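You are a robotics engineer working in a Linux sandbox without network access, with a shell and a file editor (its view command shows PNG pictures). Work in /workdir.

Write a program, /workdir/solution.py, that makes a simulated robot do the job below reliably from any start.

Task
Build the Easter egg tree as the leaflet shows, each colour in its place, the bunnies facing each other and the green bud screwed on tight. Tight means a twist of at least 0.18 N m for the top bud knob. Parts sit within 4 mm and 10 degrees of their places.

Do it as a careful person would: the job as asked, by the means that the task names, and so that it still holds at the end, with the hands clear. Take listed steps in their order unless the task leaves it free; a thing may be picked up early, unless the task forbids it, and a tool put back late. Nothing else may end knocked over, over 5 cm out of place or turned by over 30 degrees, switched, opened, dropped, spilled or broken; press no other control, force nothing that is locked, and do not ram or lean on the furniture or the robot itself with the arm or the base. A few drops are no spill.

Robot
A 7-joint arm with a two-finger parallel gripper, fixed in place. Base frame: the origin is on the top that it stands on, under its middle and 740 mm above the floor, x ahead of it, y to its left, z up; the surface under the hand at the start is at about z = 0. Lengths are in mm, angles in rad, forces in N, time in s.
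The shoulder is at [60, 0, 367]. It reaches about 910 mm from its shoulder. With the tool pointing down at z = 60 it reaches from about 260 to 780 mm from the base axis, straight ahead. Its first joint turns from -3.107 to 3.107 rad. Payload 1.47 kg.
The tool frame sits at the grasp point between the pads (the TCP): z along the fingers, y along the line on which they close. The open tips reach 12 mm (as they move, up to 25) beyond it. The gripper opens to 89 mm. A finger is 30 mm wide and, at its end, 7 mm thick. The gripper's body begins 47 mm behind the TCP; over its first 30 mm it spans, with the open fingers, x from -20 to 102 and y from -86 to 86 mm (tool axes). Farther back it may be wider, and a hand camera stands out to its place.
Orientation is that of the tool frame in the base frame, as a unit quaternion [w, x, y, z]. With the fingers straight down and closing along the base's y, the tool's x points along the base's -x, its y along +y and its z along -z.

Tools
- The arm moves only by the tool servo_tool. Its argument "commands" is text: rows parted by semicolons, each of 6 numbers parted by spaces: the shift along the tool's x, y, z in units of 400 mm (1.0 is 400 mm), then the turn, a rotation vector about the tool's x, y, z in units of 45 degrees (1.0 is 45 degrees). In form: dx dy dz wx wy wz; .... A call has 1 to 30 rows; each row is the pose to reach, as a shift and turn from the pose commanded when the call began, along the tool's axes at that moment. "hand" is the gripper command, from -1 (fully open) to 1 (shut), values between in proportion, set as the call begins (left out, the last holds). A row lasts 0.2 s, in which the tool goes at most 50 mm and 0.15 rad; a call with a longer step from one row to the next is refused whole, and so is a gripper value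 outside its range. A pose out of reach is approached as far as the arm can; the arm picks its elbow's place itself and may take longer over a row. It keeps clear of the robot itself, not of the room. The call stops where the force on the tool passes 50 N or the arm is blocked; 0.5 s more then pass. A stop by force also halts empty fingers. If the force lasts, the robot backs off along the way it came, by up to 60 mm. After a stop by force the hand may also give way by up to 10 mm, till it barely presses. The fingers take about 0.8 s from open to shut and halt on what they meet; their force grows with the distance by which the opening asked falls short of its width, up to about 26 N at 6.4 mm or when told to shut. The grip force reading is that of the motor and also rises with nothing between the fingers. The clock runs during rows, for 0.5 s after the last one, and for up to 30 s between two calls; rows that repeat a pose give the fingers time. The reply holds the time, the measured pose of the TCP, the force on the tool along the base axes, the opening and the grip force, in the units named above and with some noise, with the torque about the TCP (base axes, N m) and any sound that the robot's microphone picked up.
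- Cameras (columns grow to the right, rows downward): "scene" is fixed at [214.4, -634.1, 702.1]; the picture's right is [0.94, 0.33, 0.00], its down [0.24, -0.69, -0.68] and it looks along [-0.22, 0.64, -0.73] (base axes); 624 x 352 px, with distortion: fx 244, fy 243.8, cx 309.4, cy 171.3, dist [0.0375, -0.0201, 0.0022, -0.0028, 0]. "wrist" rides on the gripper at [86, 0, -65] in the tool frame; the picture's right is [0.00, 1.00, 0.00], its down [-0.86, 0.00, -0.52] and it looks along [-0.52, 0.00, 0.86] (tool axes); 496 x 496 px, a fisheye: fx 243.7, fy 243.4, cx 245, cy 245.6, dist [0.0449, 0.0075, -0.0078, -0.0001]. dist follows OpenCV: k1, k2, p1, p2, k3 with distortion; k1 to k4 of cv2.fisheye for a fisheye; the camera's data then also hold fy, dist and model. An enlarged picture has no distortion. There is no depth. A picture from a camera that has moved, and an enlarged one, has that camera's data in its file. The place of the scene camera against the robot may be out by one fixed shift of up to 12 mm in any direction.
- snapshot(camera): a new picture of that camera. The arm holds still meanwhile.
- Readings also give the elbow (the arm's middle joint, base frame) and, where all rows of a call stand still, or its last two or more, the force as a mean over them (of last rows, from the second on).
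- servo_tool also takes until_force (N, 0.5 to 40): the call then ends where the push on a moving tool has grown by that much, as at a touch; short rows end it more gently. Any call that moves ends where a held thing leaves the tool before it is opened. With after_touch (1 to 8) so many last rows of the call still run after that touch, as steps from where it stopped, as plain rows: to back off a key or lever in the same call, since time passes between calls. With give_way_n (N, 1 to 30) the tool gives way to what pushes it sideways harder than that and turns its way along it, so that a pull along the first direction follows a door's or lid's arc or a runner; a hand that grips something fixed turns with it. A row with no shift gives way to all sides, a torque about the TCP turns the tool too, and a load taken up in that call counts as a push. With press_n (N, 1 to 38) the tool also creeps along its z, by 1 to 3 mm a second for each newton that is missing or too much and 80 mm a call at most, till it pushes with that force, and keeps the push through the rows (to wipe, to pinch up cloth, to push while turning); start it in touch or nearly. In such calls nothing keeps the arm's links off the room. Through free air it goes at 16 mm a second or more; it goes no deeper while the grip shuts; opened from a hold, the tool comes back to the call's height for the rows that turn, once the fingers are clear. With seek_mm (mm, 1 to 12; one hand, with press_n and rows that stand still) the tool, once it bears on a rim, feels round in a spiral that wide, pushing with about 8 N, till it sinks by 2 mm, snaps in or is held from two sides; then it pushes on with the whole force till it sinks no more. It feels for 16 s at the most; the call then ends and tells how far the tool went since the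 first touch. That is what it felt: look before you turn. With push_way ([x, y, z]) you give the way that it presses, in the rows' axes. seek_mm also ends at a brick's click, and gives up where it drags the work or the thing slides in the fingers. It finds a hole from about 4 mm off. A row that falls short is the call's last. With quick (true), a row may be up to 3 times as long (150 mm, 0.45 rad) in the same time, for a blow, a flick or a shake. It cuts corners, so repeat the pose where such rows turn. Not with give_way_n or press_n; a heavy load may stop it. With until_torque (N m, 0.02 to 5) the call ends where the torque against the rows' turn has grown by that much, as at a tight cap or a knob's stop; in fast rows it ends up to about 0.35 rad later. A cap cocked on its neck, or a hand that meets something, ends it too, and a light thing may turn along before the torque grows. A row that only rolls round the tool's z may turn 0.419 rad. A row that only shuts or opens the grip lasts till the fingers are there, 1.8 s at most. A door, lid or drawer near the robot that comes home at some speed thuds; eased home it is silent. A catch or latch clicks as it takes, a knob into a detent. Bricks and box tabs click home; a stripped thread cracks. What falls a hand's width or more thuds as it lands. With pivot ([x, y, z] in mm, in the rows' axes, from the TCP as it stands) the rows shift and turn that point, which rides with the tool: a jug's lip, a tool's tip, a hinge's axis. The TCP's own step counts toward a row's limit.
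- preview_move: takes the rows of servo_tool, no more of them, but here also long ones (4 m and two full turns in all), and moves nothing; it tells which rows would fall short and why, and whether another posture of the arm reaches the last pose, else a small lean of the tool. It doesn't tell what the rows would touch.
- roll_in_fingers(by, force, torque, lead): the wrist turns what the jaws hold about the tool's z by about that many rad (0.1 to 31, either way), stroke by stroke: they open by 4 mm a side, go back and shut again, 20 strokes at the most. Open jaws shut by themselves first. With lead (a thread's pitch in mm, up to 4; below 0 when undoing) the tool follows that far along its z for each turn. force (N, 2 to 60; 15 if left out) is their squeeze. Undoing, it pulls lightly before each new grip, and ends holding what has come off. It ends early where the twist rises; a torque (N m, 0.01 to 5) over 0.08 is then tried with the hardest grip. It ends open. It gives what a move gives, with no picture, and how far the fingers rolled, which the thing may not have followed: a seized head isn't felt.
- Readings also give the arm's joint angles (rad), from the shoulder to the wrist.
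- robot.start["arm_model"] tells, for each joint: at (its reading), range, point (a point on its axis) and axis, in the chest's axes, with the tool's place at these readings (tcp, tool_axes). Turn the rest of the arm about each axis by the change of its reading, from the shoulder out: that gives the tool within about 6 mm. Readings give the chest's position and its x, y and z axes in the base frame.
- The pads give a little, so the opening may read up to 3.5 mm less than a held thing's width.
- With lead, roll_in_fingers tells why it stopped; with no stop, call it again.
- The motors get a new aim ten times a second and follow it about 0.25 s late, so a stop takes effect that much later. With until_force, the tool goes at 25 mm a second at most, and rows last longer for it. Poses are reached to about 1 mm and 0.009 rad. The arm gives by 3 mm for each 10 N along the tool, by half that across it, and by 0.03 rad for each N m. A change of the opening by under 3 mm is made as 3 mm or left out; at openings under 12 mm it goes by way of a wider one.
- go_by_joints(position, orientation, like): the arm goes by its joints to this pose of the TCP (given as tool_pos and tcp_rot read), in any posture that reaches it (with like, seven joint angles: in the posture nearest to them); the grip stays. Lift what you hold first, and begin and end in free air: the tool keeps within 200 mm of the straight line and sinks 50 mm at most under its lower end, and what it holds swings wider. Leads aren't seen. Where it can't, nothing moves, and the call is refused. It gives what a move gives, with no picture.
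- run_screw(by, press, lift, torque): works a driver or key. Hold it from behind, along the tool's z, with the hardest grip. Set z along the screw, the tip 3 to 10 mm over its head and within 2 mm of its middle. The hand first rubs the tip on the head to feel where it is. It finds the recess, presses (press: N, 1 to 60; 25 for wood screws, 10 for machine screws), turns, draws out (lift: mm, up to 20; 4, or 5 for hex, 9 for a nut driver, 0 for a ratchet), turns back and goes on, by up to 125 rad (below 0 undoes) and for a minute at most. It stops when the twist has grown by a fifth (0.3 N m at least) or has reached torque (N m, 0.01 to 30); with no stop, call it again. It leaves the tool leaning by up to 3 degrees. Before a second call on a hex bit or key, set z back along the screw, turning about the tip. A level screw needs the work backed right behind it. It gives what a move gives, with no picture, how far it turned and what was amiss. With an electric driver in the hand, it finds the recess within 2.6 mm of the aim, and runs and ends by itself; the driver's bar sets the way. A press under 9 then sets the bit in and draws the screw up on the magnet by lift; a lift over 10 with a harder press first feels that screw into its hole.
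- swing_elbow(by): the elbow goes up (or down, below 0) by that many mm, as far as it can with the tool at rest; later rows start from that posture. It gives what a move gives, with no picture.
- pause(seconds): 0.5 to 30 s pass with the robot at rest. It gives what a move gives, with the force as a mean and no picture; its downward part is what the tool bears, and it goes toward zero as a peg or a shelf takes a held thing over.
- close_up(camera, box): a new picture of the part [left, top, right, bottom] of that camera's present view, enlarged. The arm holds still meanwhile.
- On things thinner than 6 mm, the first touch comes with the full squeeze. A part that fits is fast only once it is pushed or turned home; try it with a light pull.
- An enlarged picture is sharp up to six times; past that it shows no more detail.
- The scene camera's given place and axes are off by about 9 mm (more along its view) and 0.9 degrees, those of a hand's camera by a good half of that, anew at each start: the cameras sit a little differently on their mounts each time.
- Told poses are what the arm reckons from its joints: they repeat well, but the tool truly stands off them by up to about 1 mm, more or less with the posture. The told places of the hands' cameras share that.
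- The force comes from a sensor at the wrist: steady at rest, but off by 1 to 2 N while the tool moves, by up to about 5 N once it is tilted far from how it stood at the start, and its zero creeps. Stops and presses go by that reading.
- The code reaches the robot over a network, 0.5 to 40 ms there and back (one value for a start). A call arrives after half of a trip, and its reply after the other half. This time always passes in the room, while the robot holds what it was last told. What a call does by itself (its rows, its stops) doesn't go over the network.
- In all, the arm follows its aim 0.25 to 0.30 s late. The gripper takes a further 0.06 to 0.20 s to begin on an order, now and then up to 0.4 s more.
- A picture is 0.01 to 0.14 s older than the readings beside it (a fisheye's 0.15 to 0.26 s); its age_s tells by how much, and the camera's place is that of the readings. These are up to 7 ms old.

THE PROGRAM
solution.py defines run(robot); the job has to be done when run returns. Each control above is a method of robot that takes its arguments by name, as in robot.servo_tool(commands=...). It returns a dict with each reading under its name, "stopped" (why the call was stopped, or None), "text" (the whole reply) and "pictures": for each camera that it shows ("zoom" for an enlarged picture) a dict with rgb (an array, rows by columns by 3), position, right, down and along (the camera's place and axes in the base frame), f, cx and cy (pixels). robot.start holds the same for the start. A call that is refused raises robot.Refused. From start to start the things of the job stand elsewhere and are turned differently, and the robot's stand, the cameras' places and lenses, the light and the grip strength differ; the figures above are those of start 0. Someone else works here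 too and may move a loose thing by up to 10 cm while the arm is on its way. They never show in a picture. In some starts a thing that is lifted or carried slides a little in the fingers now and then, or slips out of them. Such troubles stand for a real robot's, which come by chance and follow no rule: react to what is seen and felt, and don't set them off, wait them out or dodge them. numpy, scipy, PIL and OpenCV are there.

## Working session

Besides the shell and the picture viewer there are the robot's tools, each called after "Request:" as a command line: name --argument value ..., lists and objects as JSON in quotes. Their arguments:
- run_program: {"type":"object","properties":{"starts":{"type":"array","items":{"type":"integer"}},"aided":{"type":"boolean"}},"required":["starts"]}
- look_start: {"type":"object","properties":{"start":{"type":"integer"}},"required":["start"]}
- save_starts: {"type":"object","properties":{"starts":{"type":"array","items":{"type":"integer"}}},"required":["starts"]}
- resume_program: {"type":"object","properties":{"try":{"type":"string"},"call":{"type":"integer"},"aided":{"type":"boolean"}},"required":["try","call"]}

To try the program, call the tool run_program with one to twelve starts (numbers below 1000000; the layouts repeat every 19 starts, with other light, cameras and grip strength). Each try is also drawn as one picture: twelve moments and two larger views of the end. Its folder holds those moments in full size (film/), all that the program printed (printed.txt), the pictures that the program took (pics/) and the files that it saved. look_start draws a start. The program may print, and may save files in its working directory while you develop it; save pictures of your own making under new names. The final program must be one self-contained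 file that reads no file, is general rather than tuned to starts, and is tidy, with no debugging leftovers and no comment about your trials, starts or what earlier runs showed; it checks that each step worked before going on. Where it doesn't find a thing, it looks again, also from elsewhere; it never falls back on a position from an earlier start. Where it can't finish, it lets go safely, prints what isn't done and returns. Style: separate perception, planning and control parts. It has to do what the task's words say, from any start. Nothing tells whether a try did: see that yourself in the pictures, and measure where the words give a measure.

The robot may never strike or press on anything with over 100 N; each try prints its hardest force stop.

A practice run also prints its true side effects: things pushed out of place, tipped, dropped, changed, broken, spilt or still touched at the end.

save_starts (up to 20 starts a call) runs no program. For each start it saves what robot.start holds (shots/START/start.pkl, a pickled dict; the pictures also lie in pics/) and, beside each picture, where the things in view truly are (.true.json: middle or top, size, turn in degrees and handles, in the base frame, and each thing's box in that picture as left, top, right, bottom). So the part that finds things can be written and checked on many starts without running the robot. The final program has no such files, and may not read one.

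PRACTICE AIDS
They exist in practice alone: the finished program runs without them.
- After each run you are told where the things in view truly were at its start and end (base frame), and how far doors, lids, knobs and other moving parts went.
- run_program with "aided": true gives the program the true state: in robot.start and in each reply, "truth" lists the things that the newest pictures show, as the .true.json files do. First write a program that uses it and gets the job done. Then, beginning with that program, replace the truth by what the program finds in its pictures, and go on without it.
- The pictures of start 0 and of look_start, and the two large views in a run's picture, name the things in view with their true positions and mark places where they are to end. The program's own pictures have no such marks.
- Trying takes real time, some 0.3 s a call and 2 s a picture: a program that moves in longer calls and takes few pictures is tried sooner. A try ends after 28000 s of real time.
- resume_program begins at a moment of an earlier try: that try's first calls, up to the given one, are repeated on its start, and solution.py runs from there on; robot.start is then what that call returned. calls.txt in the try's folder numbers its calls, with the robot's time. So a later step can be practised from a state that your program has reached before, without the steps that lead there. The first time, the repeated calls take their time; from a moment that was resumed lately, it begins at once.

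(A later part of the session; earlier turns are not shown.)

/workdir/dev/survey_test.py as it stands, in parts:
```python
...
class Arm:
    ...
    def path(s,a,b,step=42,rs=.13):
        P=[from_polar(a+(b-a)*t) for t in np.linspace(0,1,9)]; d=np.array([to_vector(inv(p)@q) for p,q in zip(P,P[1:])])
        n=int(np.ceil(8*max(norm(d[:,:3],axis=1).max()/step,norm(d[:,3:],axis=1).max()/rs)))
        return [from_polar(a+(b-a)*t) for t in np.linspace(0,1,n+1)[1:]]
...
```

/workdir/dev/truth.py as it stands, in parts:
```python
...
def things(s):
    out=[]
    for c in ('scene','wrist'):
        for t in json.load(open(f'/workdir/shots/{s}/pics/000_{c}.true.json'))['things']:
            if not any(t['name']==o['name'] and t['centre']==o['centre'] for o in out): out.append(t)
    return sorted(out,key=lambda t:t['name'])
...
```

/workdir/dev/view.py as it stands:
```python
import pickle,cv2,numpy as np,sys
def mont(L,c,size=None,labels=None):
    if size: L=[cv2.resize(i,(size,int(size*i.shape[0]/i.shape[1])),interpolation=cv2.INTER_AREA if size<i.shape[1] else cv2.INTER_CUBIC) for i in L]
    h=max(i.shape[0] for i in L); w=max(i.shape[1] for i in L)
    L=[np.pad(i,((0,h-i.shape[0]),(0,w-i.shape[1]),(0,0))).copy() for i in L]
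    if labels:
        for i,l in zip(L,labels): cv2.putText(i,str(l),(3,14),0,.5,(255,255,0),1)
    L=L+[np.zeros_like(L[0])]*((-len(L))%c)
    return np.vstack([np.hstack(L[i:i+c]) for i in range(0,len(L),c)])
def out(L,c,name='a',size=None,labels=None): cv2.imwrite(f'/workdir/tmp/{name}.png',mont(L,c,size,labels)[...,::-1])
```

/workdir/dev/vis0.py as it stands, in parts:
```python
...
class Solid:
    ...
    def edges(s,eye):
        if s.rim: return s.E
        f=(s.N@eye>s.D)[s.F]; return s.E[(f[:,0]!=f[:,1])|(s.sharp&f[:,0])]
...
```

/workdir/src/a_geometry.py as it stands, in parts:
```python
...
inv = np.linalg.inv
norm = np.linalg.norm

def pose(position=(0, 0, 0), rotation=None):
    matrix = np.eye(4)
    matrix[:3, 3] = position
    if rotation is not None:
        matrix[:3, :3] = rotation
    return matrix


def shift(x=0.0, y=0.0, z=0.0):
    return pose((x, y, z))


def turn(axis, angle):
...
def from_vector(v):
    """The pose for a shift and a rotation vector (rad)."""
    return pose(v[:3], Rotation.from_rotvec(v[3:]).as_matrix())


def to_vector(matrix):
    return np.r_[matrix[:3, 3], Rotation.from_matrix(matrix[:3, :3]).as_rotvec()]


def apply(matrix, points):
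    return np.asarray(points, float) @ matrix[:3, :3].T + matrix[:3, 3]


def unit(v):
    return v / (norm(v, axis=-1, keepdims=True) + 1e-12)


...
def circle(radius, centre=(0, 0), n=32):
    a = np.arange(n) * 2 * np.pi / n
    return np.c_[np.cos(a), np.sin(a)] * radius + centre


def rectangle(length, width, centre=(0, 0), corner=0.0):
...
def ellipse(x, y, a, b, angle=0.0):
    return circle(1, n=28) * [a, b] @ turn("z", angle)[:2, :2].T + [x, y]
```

View /workdir/tmp/a.png

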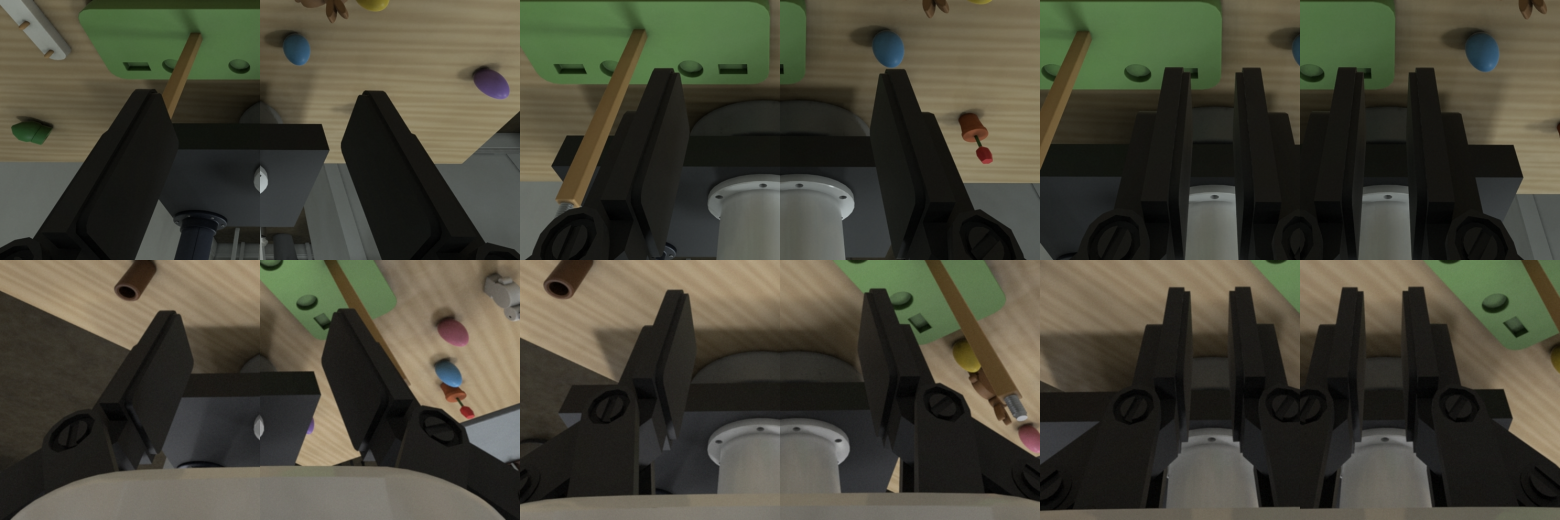

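```bash
cd /workdir && python - <<'E'
import pickle,sys,glob
exec(open('src/a_geometry.py').read())
sys.path.insert(0,'dev')
from view import out
np.set_printoptions(precision=2,suppress=True,linewidth=170)
def chroma(rgb):
    L=np.log(cv2.GaussianBlur(rgb.astype(np.float32),(0,0),.8)+6); return np.dstack([L[...,0]-L[...,1],L[...,2]-L[...,1],L.mean(2)])
def wood(c):
    m=(c[...,0]>.05)&(c[...,0]<.3)&(c[...,1]<-.2)&(c[...,1]>-.55)&(c[...,2]>4.2); return np.median(c[m],0),m.mean()
for s in range(19):
    st=pickle.load(open(f'shots/{s}/start.pkl','rb')); print(s,wood(chroma(st['pictures']['wrist']['rgb']))[0],end='; ')
ims=[]
for r in sorted(glob.glob('runs/01[01]_*'))+['runs/007_start8']:
    L=pickle.load(open(r+'/log.pkl','rb')); P=[l['pic']['rgb'] for l in L if l['tag']!='finger' and l['pic'].get('model')!='fisheye']
    print('\n',r,[wood(chroma(p))[0] for p in P[:6]])
    im=np.zeros((400,400,3)); n=np.zeros((400,400))
    for p in P:
        c=chroma(p); w=wood(c)[0]; g=cv2.morphologyEx(c,cv2.MORPH_GRADIENT,np.ones((3,3))).max(2)<.13; d=(c-w)[g]
        ix=np.clip((d[:,:2]*[130,-130]+[200,220]).astype(int),0,399); np.add.at(im,(ix[:,1],ix[:,0]),p[g]); np.add.at(n,(ix[:,1],ix[:,0]),1)
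    im=np.clip(im/np.maximum(n,1)[...,None]*1.5,0,255).astype(np.uint8); im[n<1]=0; im[25::65,::4]=90; im[::4,5::65]=90; ims.append(im)
out(ims,3,'a',520)
E
```

```text
0 [ 0.09 -0.22  4.89]; 1 [ 0.12 -0.24  4.95]; 2 [ 0.14 -0.31  4.76]; 3 [ 0.11 -0.28  4.68]; 4 [ 0.14 -0.27  4.63]; 5 [ 0.12 -0.25  4.75]; 6 [ 0.13 -0.27  4.89]; 7 [ 0.09 -0.26  4.91]; 8 [ 0.15 -0.29  4.98]; 9 [ 0.11 -0.28  4.81]; 10 [ 0.15 -0.29  4.66]; 11 [ 0.17 -0.28  4.72]; 12 [ 0.12 -0.26  4.75]; 13 [ 0.15 -0.3   4.83]; 14 [ 0.16 -0.28  4.62]; 15 [ 0.18 -0.31  4.78]; 16 [ 0.08 -0.26  4.42]; 17 [ 0.08 -0.25  4.81]; 18 [ 0.12 -0.25  4.67]; 
 runs/010_start17 [array([ 0.08, -0.24,  4.97], dtype=float32), array([ 0.08, -0.26,  4.76], dtype=float32), array([ 0.09, -0.25,  4.81], dtype=float32), array([ 0.09, -0.26,  4.65], dtype=float32), array([ 0.09, -0.26,  4.61], dtype=float32), array([ 0.08, -0.26,  4.57], dtype=float32)]

 runs/011_start0 [array([ 0.08, -0.22,  4.85], dtype=float32), array([ 0.09, -0.22,  4.86], dtype=float32), array([ 0.09, -0.22,  4.76], dtype=float32), array([ 0.09, -0.22,  4.84], dtype=float32), array([ 0.09, -0.22,  4.81], dtype=float32), array([ 0.09, -0.22,  4.8 ], dtype=float32)]

 runs/011_start1 [array([ 0.12, -0.23,  5.01], dtype=float32), array([ 0.12, -0.23,  4.87], dtype=float32), array([ 0.13, -0.24,  4.78], dtype=float32), array([ 0.13, -0.24,  4.85], dtype=float32), array([ 0.12, -0.24,  4.78], dtype=float32), array([ 0.12, -0.24,  5.01], dtype=float32)]

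 runs/011_start12 [array([ 0.12, -0.26,  4.83], dtype=float32), array([ 0.12, -0.26,  4.83], dtype=float32), array([ 0.12, -0.26,  4.83], dtype=float32), array([ 0.12, -0.25,  4.91], dtype=float32), array([ 0.11, -0.25,  4.94], dtype=float32), array([ 0.11, -0.25,  4.97], dtype=float32)]

 runs/011_start4 [array([ 0.14, -0.26,  4.66], dtype=float32), array([ 0.14, -0.26,  4.71], dtype=float32), array([ 0.14, -0.27,  4.4 ], dtype=float32), array([ 0.13, -0.27,  4.47], dtype=float32), array([ 0.13, -0.26,  4.46], dtype=float32), array([ 0.13, -0.27,  4.48], dtype=float32)]

 runs/007_start8 [array([ 0.16, -0.28,  4.95], dtype=float32), array([ 0.17, -0.29,  4.76], dtype=float32), array([ 0.15, -0.29,  5.01], dtype=float32), array([ 0.15, -0.29,  5.07], dtype=float32), array([ 0.14, -0.26,  4.99], dtype=float32), array([ 0.15, -0.29,  5.02], dtype=float32)]
```

View /workdir/tmp/a.png

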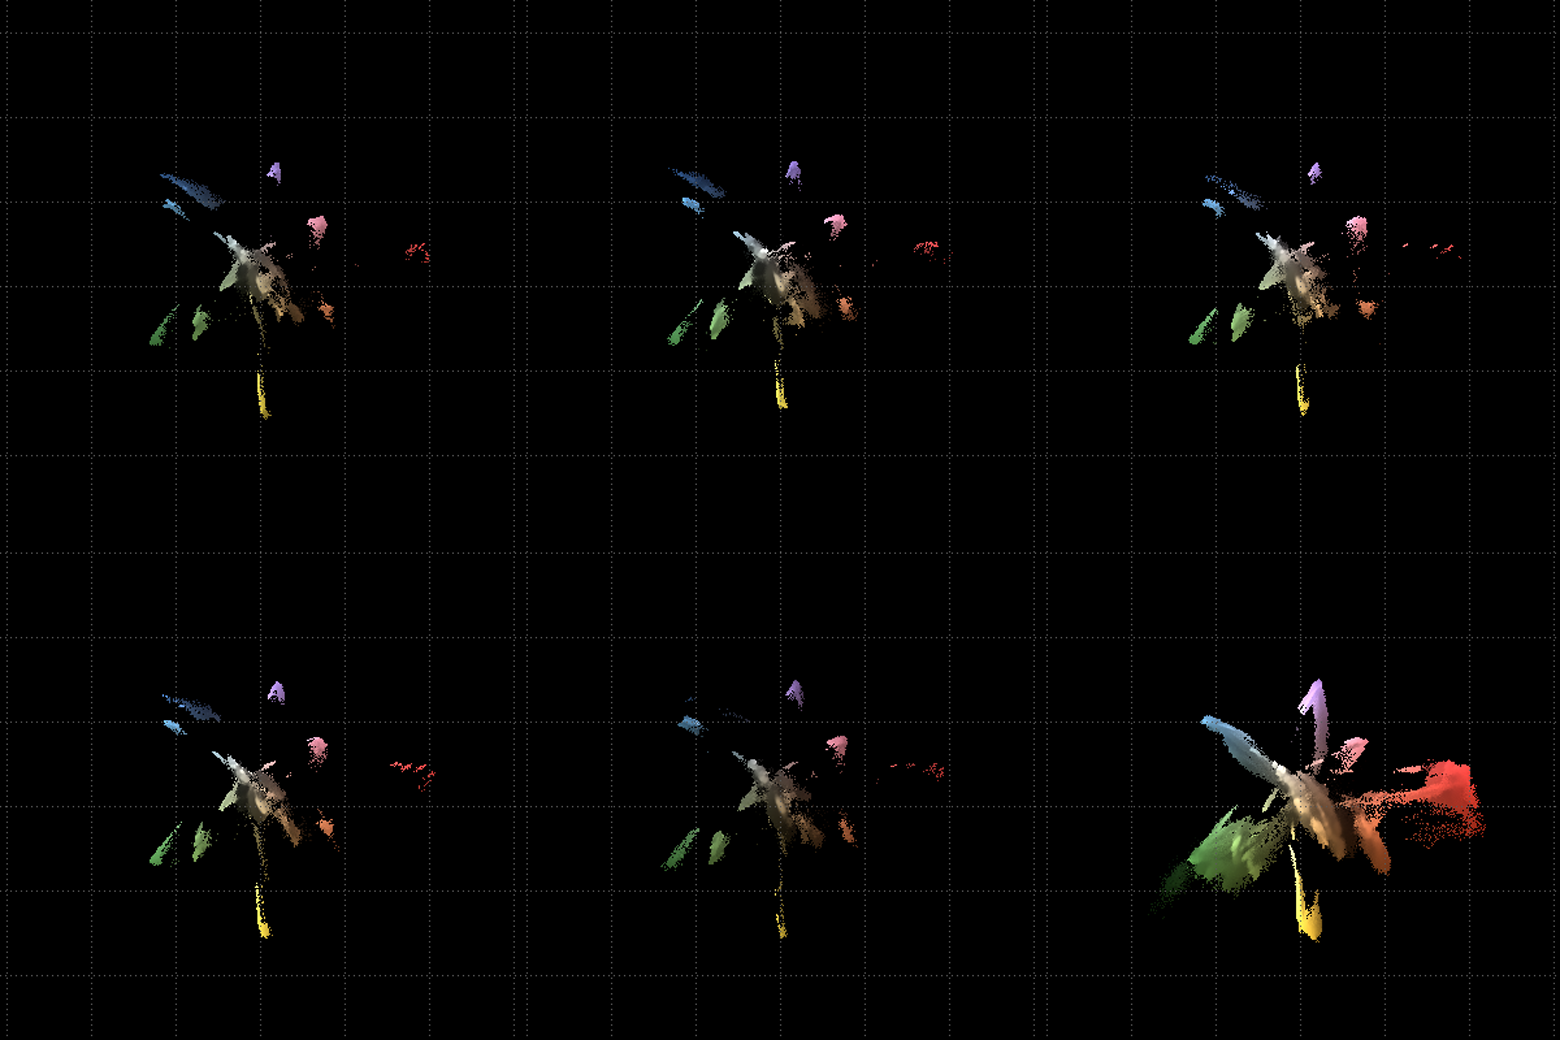

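```bash
cd /workdir && cat >> src/a_geometry.py <<'E'


class Solid:
    """A convex piece of one colour, lofted through rings of equally many points."""

    def __init__(self, rings, colour=None):
        rings = np.asarray(rings, float)
        count, n, _ = rings.shape
        self.colour = colour
        self.points = points = rings.reshape(-1, 3)
        self.centre = points.mean(0)
        self.radius = norm(points - self.centre, axis=1).max()
        ring, i = np.mgrid[:count, :n]
        this, after, before = ring * n + i, ring * n + (i + 1) % n, ring * n + (i - 1) % n
        sides = np.cross(points[after[1:]] - points[this[:-1]], points[this[1:]] - points[after[:-1]])
        cap = np.cross(rings[0], np.roll(rings[0], 1, 0)).sum(0)
        normals = unit(np.r_[sides.reshape(-1, 3), [cap, cap]])
        anchors = np.r_[points[this[:-1].ravel()], rings[[0, -1], 0]]
        self.normals = normals * np.sign(((anchors - self.centre) * normals).sum(1))[:, None]
        self.offsets = (self.normals * anchors).sum(1)
        bottom, top = (count - 1) * n, (count - 1) * n + 1
        below, above = np.where(ring == 0, bottom, this - n), np.where(ring == count - 1, top, this)
        self.edges = np.r_[np.c_[this.ravel(), after.ravel()], np.c_[this[:-1].ravel(), this[1:].ravel()]]
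        self.faces = np.r_[np.c_[below.ravel(), above.ravel()], np.c_[this[:-1].ravel(), before[:-1].ravel()]]

    def outline(self, eye):
        """The ends of the edges that bound the solid as it is seen from eye."""
        front = (self.normals @ eye > self.offsets)[self.faces]
        return self.points[self.edges[front[:, 0] != front[:, 1]]]

    def hides(self, eye, points, margin):
        """Which of the points lie in or behind the solid, grown by margin."""
        rays, to_centre = points - eye, self.centre - eye
        along = np.clip(rays @ to_centre / (rays * rays).sum(1), 0, 1)
        near = norm(along[:, None] * rays - to_centre, axis=1) < self.radius + 2 * margin
        if near.any():
            rate = rays[near] @ self.normals.T + 1e-9
            crossing = (self.offsets + margin - self.normals @ eye) / rate
            near[near] = np.where(rate < 0, crossing, 0).max(1) < np.where(rate > 0, crossing, 1).min(1).clip(max=1)
        return near


class Rim:
    """The edge of an opening that is darker than the face round it; it faces +z, or -z with side -1."""

    colour = None

    def __init__(self, polygon, z, side=1):
        self.points = np.c_[polygon, np.full(len(polygon), z)]
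        self.centre, self.side = self.points.mean(0), side

    def outline(self, eye):
        seen = self.side * unit(eye - self.centre)[2] > 0.15
        return np.stack([self.points, np.roll(self.points, 1, 0)], 1)[: len(self.points) * seen]


def prism(polygon, low, high, colour=None, bevel=0.0, frame=np.eye(4)):
    """A polygon drawn out along the z of frame, with bevelled edges if asked for."""
    middle, half = (polygon.max(0) + polygon.min(0)) / 2, np.ptp(polygon, axis=0) / 2
    levels = [(low, bevel), (low + bevel, 0), (high - bevel, 0), (high, bevel)] if bevel else [(low, 0), (high, 0)]
    rings = [np.c_[middle + (polygon - middle) * (1 - inset / half), np.full(len(polygon), z)] for z, inset in levels]
    return Solid(apply(frame, rings), colour)


def lathe(profile, colour=None, centre=(0, 0), n=32):
    return Solid([np.c_[circle(r, centre, n), np.full(n, z)] for r, z in profile], colour)
E
cat > src/b_kit.py <<'E'


# ======================================================================================
# The kit, the leaflet's plan and the shape of the robot
# ======================================================================================

UPRIGHT = np.eye(4)
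SIDEWAYS = turn("x", 90)  # draws a polygon in x and z out along y

STAND_TOP, POST_TOP, STUD_TOP = 20.0, 178.0, 194.0
POST = (0.0, 20.0)
SLOT_X, RECESS_X, FRONT_ROW_Y = 90.0, 43.0, -34.0
SLOT_DEPTH, RECESS_DEPTH = 12.0, 10.0
BRANCH_THICKNESS, PEG_TOP = 12.0, 23.0
THREAD_LEAD, TIGHT_TORQUE = 1.25, 0.18


@dataclass(eq=False)
class Block:
    """An upright box with rounded corners, in its own frame: what the planner keeps clear of."""

    frame: np.ndarray
    half: np.ndarray
    corner: float = 0.0


def block(length, width, low, high, centre=(0, 0), corner=0.0):
    return Block(shift(*centre, (low + high) / 2), np.array([length, width, high - low]) / 2, corner)


def column(radius, low, high, centre=(0, 0)):
    return block(2 * radius, 2 * radius, low, high, centre, radius)


@dataclass(eq=False)
class Kind:
    """A kind of thing. Its frame has the origin under its middle, and z up as it stands."""

    name: str
    colour: str
    solids: list
    blocks: list = field(default_factory=list)
    rims: list = field(default_factory=list)
    period: float = 0.0  # the turn about z after which it is the same again; 0 if it is round
    lying: list = field(default_factory=list)  # the turns that lay it down in its other ways of resting

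    def __post_init__(self):
        self.points = np.vstack([solid.points for solid in self.solids])
        self.centre = (self.points.max(0) + self.points.min(0)) / 2
        self.radius = norm(self.points - self.centre, axis=1).max()

    def resting(self, attitude):
        """The pose in which it rests in that attitude on z = 0, with its middle over the origin."""
        x, y, _ = apply(attitude, self.centre)
        return shift(-x, -y, -apply(attitude, self.points)[:, 2].min()) @ attitude


def egg_kind(colour):
    t = np.linspace(np.arccos(1 - 3.65 / 22.63), np.pi - 0.08, 18)
    z = -np.cos(t)
    profile = np.c_[16.1 * np.sin(t) * (1 - 0.14 * z - 0.02 * z * z), (z + 1) * 22.63 - 3.65]
    return Kind(colour + " egg", colour, [lathe(profile, colour)],
                [column(16.2, 0, 31), column(11, 31, 41.5)], lying=[turn("y", 90)])


def sleeve_kind(name, height):
    wall = lathe([(12.25, 0), (13.75, 1.5), (13.75, height - 1.5), (12.25, height)], "brown")
    bore = [Rim(circle(9), height - 1.2), Rim(circle(9), 1.2, -1)]
    return Kind(name, "brown", [wall], [column(13.75, 0, height)], bore, lying=[turn("y", 90)])


def branch_kind(name, length, pegs):
    places = [(side * x, 0) for x in pegs for side in (-1, 1)]
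    peg = [(3, BRANCH_THICKNESS), (3, PEG_TOP - 1.2), (2, PEG_TOP)]
    solids = [prism(rectangle(length, 28, corner=12), 0, BRANCH_THICKNESS, "white", bevel=0.6)]
    solids += [lathe(peg, "timber", place, 12) for place in places]
    blocks = [block(length, 28, 0, BRANCH_THICKNESS, corner=12)] + [column(3, 0, PEG_TOP, place) for place in places]
    return Kind(name, "white", solids, blocks, [Rim(rectangle(12.6, 12.6), BRANCH_THICKNESS)], period=180)


def bunny_kind(colour):
    pieces = [(rectangle(30, 14, (0, 7)), 7), (ellipse(-1.9, 25.4, 18.6, 15.8), 7), (ellipse(13.2, 43.3, 11.75, 8.9), 7),
              (ellipse(-20.5, 24, 5, 5), 4.6), (ellipse(3.3, 60.2, 3.7, 13.4, 21), 4.6),
              (ellipse(11, 63.6, 3.4, 11.7, -1), 4.6)]
    solids = [prism(polygon, -half, half, colour, 0.7, SIDEWAYS) for polygon, half in pieces]
    blocks = [block(30, 14, 0, 14), block(51, 14, 12, 52), block(20, 10, 52, 76, (4.5, 0))]
    return Kind(colour + " bunny", colour, solids, blocks, period=360, lying=[turn("x", 90), turn("x", -90)])


EGGS = {colour: egg_kind(colour) for colour in ("blue", "pink", "yellow", "purple")}
SHORT_SLEEVE, LONG_SLEEVE = sleeve_kind("short sleeve", 22), sleeve_kind("long sleeve", 50)
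LONG_BRANCH = branch_kind("long branch", 250, (60, 108))
MEDIUM_BRANCH = branch_kind("medium branch", 176, (70,))
SHORT_BRANCH = branch_kind("short branch", 144, (56,))
WHITE_BUNNY, BROWN_BUNNY = bunny_kind("white"), bunny_kind("brown")
TULIP = Kind(
    "tulip", "clay",
    [lathe([(12, 0), (12.7, 0.8), (12.7, 10)], "clay"), lathe([(12.7, 10), (14.3, 22)], "clay"),
     lathe([(16, 22), (16, 27)], "clay"), lathe([(2, 27), (2, 43)], None, n=8),
     lathe([(2.5, 43), (7.95, 47), (8.8, 53), (6.4, 61)], "red", n=12)],
    [column(14, 0, 22), column(16, 22, 27), column(9, 27, 61)], lying=[turn("y", 81.5), turn("y", 103)])
BUD = Kind(
    "bud", "leaf",
    [lathe([(13, 0), (14, 1), (14, 16)], "leaf"),
     lathe([(14, 16), (15.6, 22), (15.6, 32), (11, 41.4), (1.5, 52.2)], "leaf")],
    [column(15.6, 0, 40), column(10, 40, 52)], [Rim(circle(4), 0.5, -1)], lying=[turn("y", 88)])
STAND = Kind(
    "stand", "green",
    [prism(rectangle(260, 120, corner=20), 0, STAND_TOP, "green", bevel=0.3),
     prism(rectangle(12, 12, POST, 0.9), STAND_TOP, POST_TOP, "timber"),
     lathe([(4, POST_TOP), (4, STUD_TOP - 1), (3, STUD_TOP)], "white", POST, 16)],
    [block(260, 120, 0, STAND_TOP, corner=20), block(12, 12, 0, POST_TOP, POST), column(4, 0, STUD_TOP, POST)],
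    [Rim(polygon, STAND_TOP) for side in (-1, 1) for polygon in
     (rectangle(32.2, 16.1, (side * SLOT_X, FRONT_ROW_Y)), circle(14.15, (side * RECESS_X, FRONT_ROW_Y)))],
    period=360)


def leaflet_kind():
    """A card that leans back from its foot line, at y = -103, on a prop."""
    leaves = [shift(0, foot, 0) @ turn("x", np.degrees(np.arctan2(foot - 29, 266))) for foot in (-103, 103)]
    lengths = [np.hypot(foot - 29, 266) for foot in (-103, 103)]
    return Kind("leaflet", "white",
                [prism(rectangle(420, 2), 0, length, "white", frame=leaf) for leaf, length in zip(leaves, lengths)],
                [Block(leaves[0] @ shift(0, 50, lengths[0] / 2), np.array([215, 55, lengths[0] / 2 + 5])),
                 block(430, 120, 0, 272, (0, 80))], period=360)


LEAFLET = leaflet_kind()

FIRST_AXIS = np.array([60.0, 0.0, 0.0])
ROBOT_BASE = Kind(
    "robot base", "dark",
    [prism(rectangle(277, 348, (0.5, 44)), 72, 100), lathe([(80, 0), (80, 72)], None, FIRST_AXIS[:2], 16),
     lathe([(66, 100), (52, 420)], None, FIRST_AXIS[:2], 16), lathe([(45, 100), (30, 420)], None, (-110, 170), 12)],
    [block(275, 346, 72, 100, (0.5, 44)), column(78, 0, 72, FIRST_AXIS[:2]), column(64, 100, 112, FIRST_AXIS[:2]),
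     column(48, 100, 420, FIRST_AXIS[:2]), column(40, 100, 900, (-110, 170))])

CAMERA_MOUNT = pose((86.3, 0, -64.5), np.array([[0, 1, 0], [-0.8559, 0, -0.5172], [-0.5172, 0, 0.8559]]).T)
WIDEST_GAP = 88.8


def fingertip(gap):
    """How far the fingertips reach beyond the tool's origin."""
    return np.sqrt(55**2 - (gap / 2 - 9) ** 2) - 29.9


def fingers_kind(gap):
    """The fingers as the camera sees them; the links and the housing, without colour, only hide things."""
    tip, solids = fingertip(gap), []
    for side in (-1, 1):
        inner, frame = gap / 2, turn("x", -90) if side > 0 else turn("z", 180) @ turn("x", -90)
        solids += [prism(rectangle(30.4, 37.3, (0, 20.45 - tip), 4), inner, inner + 2, "dark", frame=frame),
                   prism(rectangle(31, 40, (0, 20 - tip), 2), inner + 2, inner + 7.07, "dark", frame=frame),
                   prism(rectangle(34, 26, (0, 33 - tip)), inner + 2, inner + 14, frame=frame),
                   prism(rectangle(44, 50, (0, 60 - tip)), inner - 2, inner + 50, frame=frame)]
    solids.append(prism(rectangle(56, 130, (4, 0)), -70, -44))
    return Kind("fingers", "dark", solids)


@dataclass(eq=False)
class Step:
    """One part of the leaflet: its kind, its place in the stand's frame, and the step that it rests on."""

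    kind: Kind
    seat: np.ndarray
    support: "Step" = None


def leaflet_steps():
    steps = [Step(WHITE_BUNNY, shift(-SLOT_X, FRONT_ROW_Y, STAND_TOP - SLOT_DEPTH)),
             Step(BROWN_BUNNY, shift(SLOT_X, FRONT_ROW_Y, STAND_TOP - SLOT_DEPTH) @ turn("z", 180))]
    steps += [Step(TULIP, shift(side * RECESS_X, FRONT_ROW_Y, STAND_TOP - RECESS_DEPTH)) for side in (-1, 1)]
    height = STAND_TOP
    tiers = [(SHORT_SLEEVE, LONG_BRANCH, 0, {"pink": 60, "blue": 108}),
             (LONG_SLEEVE, MEDIUM_BRANCH, 90, {"yellow": 70}), (LONG_SLEEVE, SHORT_BRANCH, 0, {"purple": 56})]
    for sleeve, kind, angle, eggs in tiers:
        steps.append(Step(sleeve, shift(*POST, height)))
        height += np.ptp(sleeve.points[:, 2])
        branch = Step(kind, shift(*POST, height) @ turn("z", angle))
        steps.append(branch)
        height += BRANCH_THICKNESS
        if kind is SHORT_BRANCH:
            steps.append(Step(BUD, shift(*POST, height)))
        steps += [Step(EGGS[colour], branch.seat @ shift(side * x, 0, BRANCH_THICKNESS), branch)
                  for colour, x in eggs.items() for side in (-1, 1)]
    return steps
E
cat > src/c_perception.py <<'E'


# ======================================================================================
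# Perception
# ======================================================================================

# Each colour: log(R/G) and log(B/G) against the table's wood, their spread, and the range of its log brightness.
COLOURS = {
    "wood": (0.0, 0.0, 0.035, -0.8, 0.6), "timber": (0.15, -0.18, 0.035, -0.7, 0.4),
    "brown": (0.24, -0.17, 0.06, -2.0, -0.4), "clay": (0.44, -0.18, 0.06, -1.3, 0.2),
    "red": (1.05, 0.2, 0.17, -1.6, 0.2), "white": (-0.1, 0.21, 0.04, -0.7, 1.0),
    "green": (-0.38, -0.24, 0.06, -1.4, 0.4), "leaf": (-0.66, -0.3, 0.08, -1.8, 0.2),
    "blue": (-0.54, 0.5, 0.11, -1.2, 0.6), "purple": (0.1, 0.7, 0.1, -1.2, 0.6),
    "pink": (0.36, 0.37, 0.08, -1.0, 0.6), "yellow": (0.02, -0.75, 0.12, -1.2, 0.5),
    "dark": (-0.08, 0.15, 0.1, -5.0, -1.2),
}
COLOUR_INDEX = {name: i for i, name in enumerate(COLOURS)}
COLOUR_TABLE = np.array(list(COLOURS.values()), np.float32).T
LOOKALIKES = {"brown": ["timber"], "timber": ["brown"], "clay": ["red"], "green": ["leaf"], "leaf": ["green"]}


@dataclass(eq=False)
class Thing:
    """A thing of some kind at a pose: in the base frame, or in the tool's frame if it is in the hand."""

    kind: Kind
    pose: np.ndarray
    in_hand: bool = False

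    @property
    def centre(self):
        return apply(self.pose, self.kind.centre)

    @property
    def upright(self):
        return self.pose[2, 2] > 0.9


def log_colour(rgb):
    logs = np.log(np.maximum(rgb, 0) + 3)
    return logs[..., 0] - logs[..., 1], logs[..., 2] - logs[..., 1], logs.mean(-1)


def wood_colour(images):
    """The log colour of the table in these pictures, or None where too little of it shows."""
    u, v, light = log_colour(np.concatenate([image[::3, ::3] for image in images]).astype(np.float32))
    wood = (u > 0.02) & (u < 0.25) & (v < -0.16) & (v > -0.42) & (light > 4.1)
    return np.array([np.median(channel[wood]) for channel in (u, v, light)]) if wood.mean() > 0.04 else None


class Camera:
    """What is known of the hand camera: the error of its mount and the colour of the table's wood."""

    def __init__(self):
        self.error = np.eye(4)
        self.wood = np.array([0.13, -0.27, 4.8])

    @property
    def mount(self):
        return CAMERA_MOUNT @ self.error


class View:
    """A picture of the hand camera, with the pose and the opening of the hand that took it."""

    def __init__(self, camera, picture, gap):
        self.camera, self.picture, self.gap = camera, picture, gap
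        left, _, right = np.linalg.svd(np.c_[picture["right"], picture["down"], picture["along"]])
        self.tool = pose(picture["position"], left @ right) @ inv(CAMERA_MOUNT)
        self.image = cv2.GaussianBlur(picture["rgb"].astype(np.float32), (0, 0), 0.7)
        self.size = np.array(self.image.shape[1::-1])
        wood = wood_colour([self.image])
        self.wood_light = camera.wood[2] if wood is None else wood[2]

    def sees(self, thing):
        """The pose of a thing in the camera's frame."""
        return inv(self.camera.mount if thing.in_hand else self.tool @ self.camera.mount) @ thing.pose

    def pixels(self, points):
        return project(self.picture, points)

    def contains(self, pixels, border):
        inside = ((pixels > border) & (pixels < self.size - 1 - border)).all(-1)
        if self.picture.get("model") == "fisheye":
            inside &= norm(pixels - self.size / 2, axis=-1) < 0.53 * self.size[0]
        return inside

    def shares(self, rgb):
        """For each pixel, how likely each of the colours is."""
        u, v, light = (channel[..., None] for channel in log_colour(rgb))
        mean_u, mean_v, spread, darkest, brightest = COLOUR_TABLE
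        variance = spread**2 + (1.5 * np.exp(-light)) ** 2
        light = light - np.float32(self.wood_light)
        u, v = u - np.float32(self.camera.wood[0]), v - np.float32(self.camera.wood[1])
        misfit = np.sqrt(((u - mean_u) ** 2 + (v - mean_v) ** 2) / (variance + 0.05**2)
                         + (light - np.clip(light, darkest, brightest)) ** 2 / 0.2**2)
        likelihood = np.exp(-2.5 * (misfit - misfit.min(-1, keepdims=True)))
        return likelihood / likelihood.sum(-1, keepdims=True)


def project(picture, points):
    """The pixels of points that are given in the camera's frame."""
    if picture.get("model") == "fisheye":
        off_axis = np.hypot(points[..., 0], points[..., 1]) + 1e-9
        angle = np.arctan2(off_axis, points[..., 2]).clip(max=1.5)
        plane = points[..., :2] * (angle * np.polyval([*picture["dist"][3::-1], 1], angle**2) / off_axis)[..., None]
    else:
        plane = points[..., :2] / np.maximum(points[..., 2:], 1.0)
    return plane * [picture["f"], picture.get("fy", picture["f"])] + [picture["cx"], picture["cy"]]


def share_of(shares, colour):
    return sum(shares[..., COLOUR_INDEX[name]] for name in [colour, *LOOKALIKES.get(colour, [])])


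def sample(image, pixels, how=cv2.INTER_LINEAR):
    pixels = pixels.astype(np.float32)
    return cv2.remap(image, pixels[..., 0], pixels[..., 1], how, borderMode=cv2.BORDER_REPLICATE)


def hidden(view, points, things, margin):
    """Which points, given in the camera's frame, one of the things covers."""
    covered = np.zeros(len(points), bool)
    directions = unit(points)
    for thing in things:
        frame = view.sees(thing)
        centre = apply(frame, thing.kind.centre)
        near = ~covered & (norm(np.cross(directions, centre), axis=1) < thing.kind.radius + 2 * margin)
        if near.any():
            back = inv(frame)
            local = apply(back, points[near])
            covered[near] = np.any([solid.hides(back[:3, 3], local, margin) for solid in thing.kind.solids], 0)
    return covered


# ---- Fitting models to the edges in pictures ----------------------------------------------------


class Guess:
    """A thing whose pose is to be fitted. spread: how far it may be off along and about the axes of frame."""

    def __init__(self, thing, spread, frame=None, views=None):
        self.thing, self.first, self.views = thing, thing.pose, views
        self.frame = pose(thing.centre) if frame is None else frame
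        self.spread = np.r_[spread[:3], np.radians(spread[3:])]
        self.support = 0.0  # the share of its outline that lies on edges of the pictures

    def move(self, change):
        self.thing.pose = self.frame @ from_vector(change) @ inv(self.frame) @ self.first


def outline_samples(view, thing, others, spacing):
    """Points on the visible outline of a thing: (piece, points in its frame, pixels, outward normals)."""
    frame = view.sees(thing)
    eye = inv(frame)[:3, 3]
    for piece in [solid for solid in thing.kind.solids if solid.colour] + thing.kind.rims:
        ends = piece.outline(eye)
        ends = ends[(apply(frame, ends)[..., 2] > 15).all(1)]
        if not len(ends):
            continue
        lengths = norm(np.diff(view.pixels(apply(frame, ends)), axis=1)[:, 0], axis=1).clip(1e-6, 3000)
        total = np.cumsum(lengths)
        at = np.arange(spacing / 2, total[-1], spacing)
        edge = np.searchsorted(total, at)
        way = ends[edge, 1] - ends[edge, 0]
        points = ends[edge, 1] - ((total[edge] - at) / lengths[edge])[:, None] * way
        pixels = view.pixels(apply(frame, points))
        keep = view.contains(pixels, 8)
        for solid in thing.kind.solids:
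            if solid is not piece and isinstance(piece, Solid) and keep.any():
                keep[keep] = ~solid.hides(eye, points[keep], 0.25)
        if keep.any():
            keep[keep] = ~hidden(view, apply(frame, points[keep]), others, 0.6)
        if keep.any():
            points, pixels, way = points[keep], pixels[keep], unit(way[keep])
            normals = unit(view.pixels(apply(frame, points + 0.1 * way)) - pixels)[:, ::-1] * [1, -1]
            inward = view.pixels(apply(frame, points + 0.1 * unit(piece.centre - points))) - pixels
            yield piece, points, pixels, -normals * np.sign((normals * inward).sum(1))[:, None]


def find_edges(view, colour, pixels, normals, reach):
    """Along each normal, the offset to the edge where that colour ends (None: where a dark opening ends)."""
    steps = np.arange(-np.ceil(reach.max()) - 4, np.ceil(reach.max()) + 4.1, 0.5)
    lines = pixels[:, None] + steps[:, None] * normals[:, None]
    across = 1.5 * (normals[:, ::-1] * [1, -1])[:, None]
    profile = sum(sample(view.image, lines + k * across, cv2.INTER_CUBIC) for k in (-1, 0, 1)) / 3
    slope = profile[:, 10:-6] - profile[:, 6:-10]
    strength = norm(slope, axis=2)
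    contrast = strength / (profile[:, 8:-8].mean(2) + 25)
    if colour:
        share = share_of(view.shares(profile), colour)
        fits = (share[:, :-16] + share[:, 4:-12] - share[:, 12:-4] - share[:, 16:]) / 2
    else:
        fits = (slope.sum(2) > 0) * 1.0
    steps = steps[8:-8]
    usable = (fits > 0.25) & (contrast > 0.05) & (abs(steps) <= reach[:, None])
    usable[:, 1:-1] &= (strength[:, 1:-1] >= strength[:, :-2]) & (strength[:, 1:-1] > strength[:, 2:])
    usable[:, [0, -1]] = False
    score = usable * fits * np.sqrt(contrast) * np.exp(-((steps / reach[:, None]) ** 2))
    row, best = np.arange(len(pixels)), score.argmax(1).clip(1, len(steps) - 2)
    left, peak, right = (strength[row, best + k] for k in (-1, 0, 1))
    return steps[best] + 0.25 * (left - right) / np.minimum(left - 2 * peak + right, -1e-6), usable[row, best]


def pixel_rates(view, points, normals):
    """How far the pixels go along their normals for each mm that the points go along the camera's axes."""
    here = view.pixels(points)
    return np.stack([((view.pixels(points + 0.01 * axis) - here) * normals).sum(1) / 0.01 for axis in np.eye(3)], 1)


def match_outline(view, thing, others, reach):
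    """The outline's points, the edges found for them within reach (mm), and how many were looked for."""
    found, sought = [], 0
    for piece, points, pixels, normals in outline_samples(view, thing, others, 6):
        scale = norm(pixel_rates(view, apply(view.sees(thing), points), normals), axis=1)
        offsets, ok = find_edges(view, piece.colour, pixels, normals, (reach * scale).clip(2.5, 45))
        found.append(np.c_[points, pixels + offsets[:, None] * normals, normals][ok])
        sought += len(points)
    return np.vstack(found) if found else np.zeros((0, 7)), sought


def fit(guesses, views, around=(), reaches=(4, 2, 1, 0.6), mount_spread=None):
    """Moves the guessed things, and the camera's mount if it has a spread, till outlines lie on edges.

    Each place from which pictures were taken may be a little off as well, as the arm's told poses are.
    """
    camera, first_error = views[0].camera, views[0].camera.error
    places = sorted({tuple(np.round(view.tool[:3, 3] / 2)) for view in views})
    arm_spread = np.r_[[0.25] * 3, np.radians([0.05] * 3)] * (1 if len(places) > 1 else 1e-3)
    spreads = [guess.spread for guess in guesses] + [arm_spread] * len(places)
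    spreads.append(np.full(6, 1e-7) if mount_spread is None else np.r_[mount_spread[:3], np.radians(mount_spread[3:])])
    prior = 1 / np.concatenate(spreads) ** 2
    state = np.zeros((len(spreads), 6))
    for reach in reaches:
        matches = []
        for (g, guess), view in itertools.product(enumerate(guesses), views):
            if guess.views is None or view in guess.views:
                others = [thing for thing in around if thing is not guess.thing]
                if guess.thing.kind.name != "fingers":
                    others.append(Thing(fingers_kind(view.gap), UPRIGHT, True))
                place = len(guesses) + places.index(tuple(np.round(view.tool[:3, 3] / 2)))
                matches.append((g, place, view, *match_outline(view, guess.thing, others, reach)))
        for _ in range(4):
            curvature, gradient = np.diag(prior), prior * state.ravel()
            tally = np.zeros((len(guesses), 2))
            for g, place, view, found, sought in matches:
                tally[g, 1] += sought
                if not len(found):
                    continue
                thing = guesses[g].thing
                frame = view.sees(thing) if thing.in_hand else from_vector(state[place]) @ view.sees(thing)
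                points = apply(frame, found[:, :3])
                rates = pixel_rates(view, points, found[:, 5:])
                scale = norm(rates, axis=1)
                misses = ((view.pixels(points) - found[:, 3:5]) * found[:, 5:]).sum(1) / scale
                rates /= scale[:, None]
                noise = np.hypot(0.4 / scale, 0.12)
                tally[g, 0] += (abs(misses) < 3 * noise).sum()
                noise = np.maximum(noise, reach / 4)
                weights = min(1, 60 / sought) / (noise**2 + misses**2)
                to_guess = inv(guesses[g].frame) @ thing.pose @ inv(frame)
                turned = rates @ to_guess[:3, :3].T
                jacobian = np.zeros((len(points), len(spreads), 6))
                jacobian[:, g] = np.c_[turned, np.cross(apply(to_guess, points) - state[g, :3], turned)]
                jacobian[:, -1] = -np.c_[rates, np.cross(points, rates)]
                jacobian[:, place] = 0 if thing.in_hand else -jacobian[:, -1]
                jacobian = jacobian.reshape(len(points), -1)
                curvature = curvature + jacobian.T @ (weights[:, None] * jacobian)
                gradient = gradient + jacobian.T @ (weights * misses)
            state -= np.linalg.solve(curvature, gradient).reshape(-1, 6)
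            for guess, change in zip(guesses, state):
                guess.move(change)
            camera.error = first_error @ from_vector(state[-1])
    for guess, (good, sought) in zip(guesses, tally):
        guess.support = good / max(sought, 15)
E
cat > dev/lib.py <<'E'
import glob,pickle,sys,time
sys.path.insert(0,'/workdir/dev')
for f in sorted(glob.glob('/workdir/src/[a-f]_*.py')): exec(compile(open(f).read(),f,'exec'))
from view import out
np.set_printoptions(precision=2,suppress=True,linewidth=170)
PAL=np.array([[200,170,120],[255,140,0],[110,50,20],[230,100,60],[255,0,0],[255,255,255],[120,200,100],[0,110,0],[60,120,255],[150,60,220],[255,130,190],[255,255,0],[0,0,0]],float)
def classes(v): return (v.shares(v.image)@PAL).astype(np.uint8)
def load(r): return pickle.load(open(glob.glob(f'/workdir/runs/{r}*/log.pkl')[0],'rb'))
def draw(v,things,around=()):
    im=v.picture['rgb'].copy()
    for t in things:
        o=[a for a in around if a is not t]+([] if t.kind.name=='fingers' else [Thing(fingers_kind(v.gap),UPRIGHT,True)])
        for pc,X,u,n in outline_samples(v,t,o,5):
            for p in u: cv2.circle(im,tuple((p*16).astype(int)),10,(0,255,255),-1,cv2.LINE_AA,4)
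    return im
def vec(T): v=to_vector(T); v[3:]=np.degrees(v[3:]); return v
E
python - <<'E'
exec(open('/workdir/dev/lib.py').read())
ims=[]
for r,ix in (('011_start4',(4,7)),('011_start1',(4,14)),('010_start17',(7,14)),('007_start8',(5,8,10,14)),('004_start8',(7,4))):
    L=load(r); cam=Camera(); cam.wood=wood_colour([l['pic']['rgb'] for l in L[:12]])
    for i in ix:
        v=View(cam,L[i]['pic'],L[i]['gap']); ims+=[v.picture['rgb'],classes(v)]
out(ims,6,'a',300)
E
```

```text
Traceback (most recent call last):
  File "<stdin>", line 4, in <module>
  File "/workdir/src/c_perception.py", line 46, in wood_colour
    u, v, light = log_colour(np.concatenate([image[::3, ::3] for image in images]).astype(np.float32))
                             ~~~~~~~~~~~~~~^^^^^^^^^^^^^^^^^^^^^^^^^^^^^^^^^^^^^^^
ValueError: all the input array dimensions except for the concatenation axis must match exactly, but along dimension 1, the array at index 0 has size 208 and the array at index 3 has size 166
```

View /workdir/tmp/a.png

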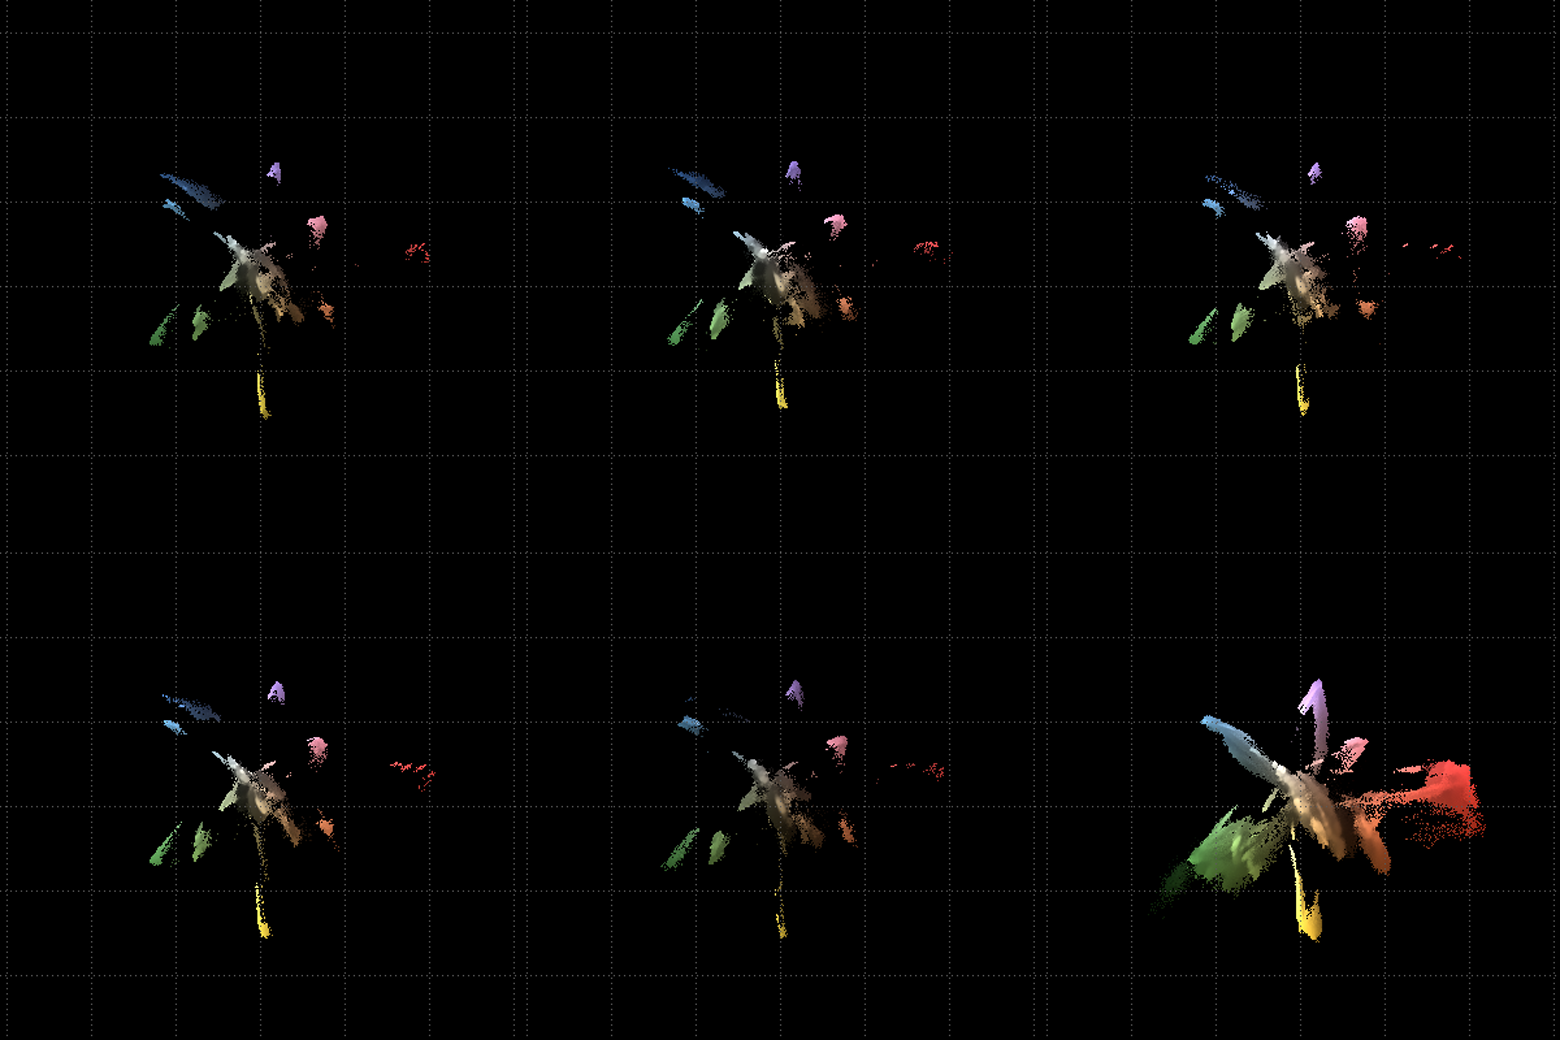

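```bash
cd /workdir && sed -i 's/image\[::3, ::3\] for image in images/image[::3, ::3].reshape(-1, 3) for image in images/' src/c_perception.py && cat > dev/t_col.py <<'E'
exec(open('/workdir/dev/lib.py').read())
ims=[]
for r,ix in (('011_start4',(4,7)),('011_start1',(4,14)),('010_start17',(7,14)),('007_start8',(5,8,10,14)),('004_start8',(7,4))):
    L=load(r); cam=Camera(); cam.wood=wood_colour([l['pic']['rgb'] for l in L[:12]])
    for i in ix:
        v=View(cam,L[i]['pic'],L[i]['gap']); ims+=[v.picture['rgb'],classes(v)]
out(ims,6,'a',270)
E
python dev/t_col.py
```

```text
(no output)
```

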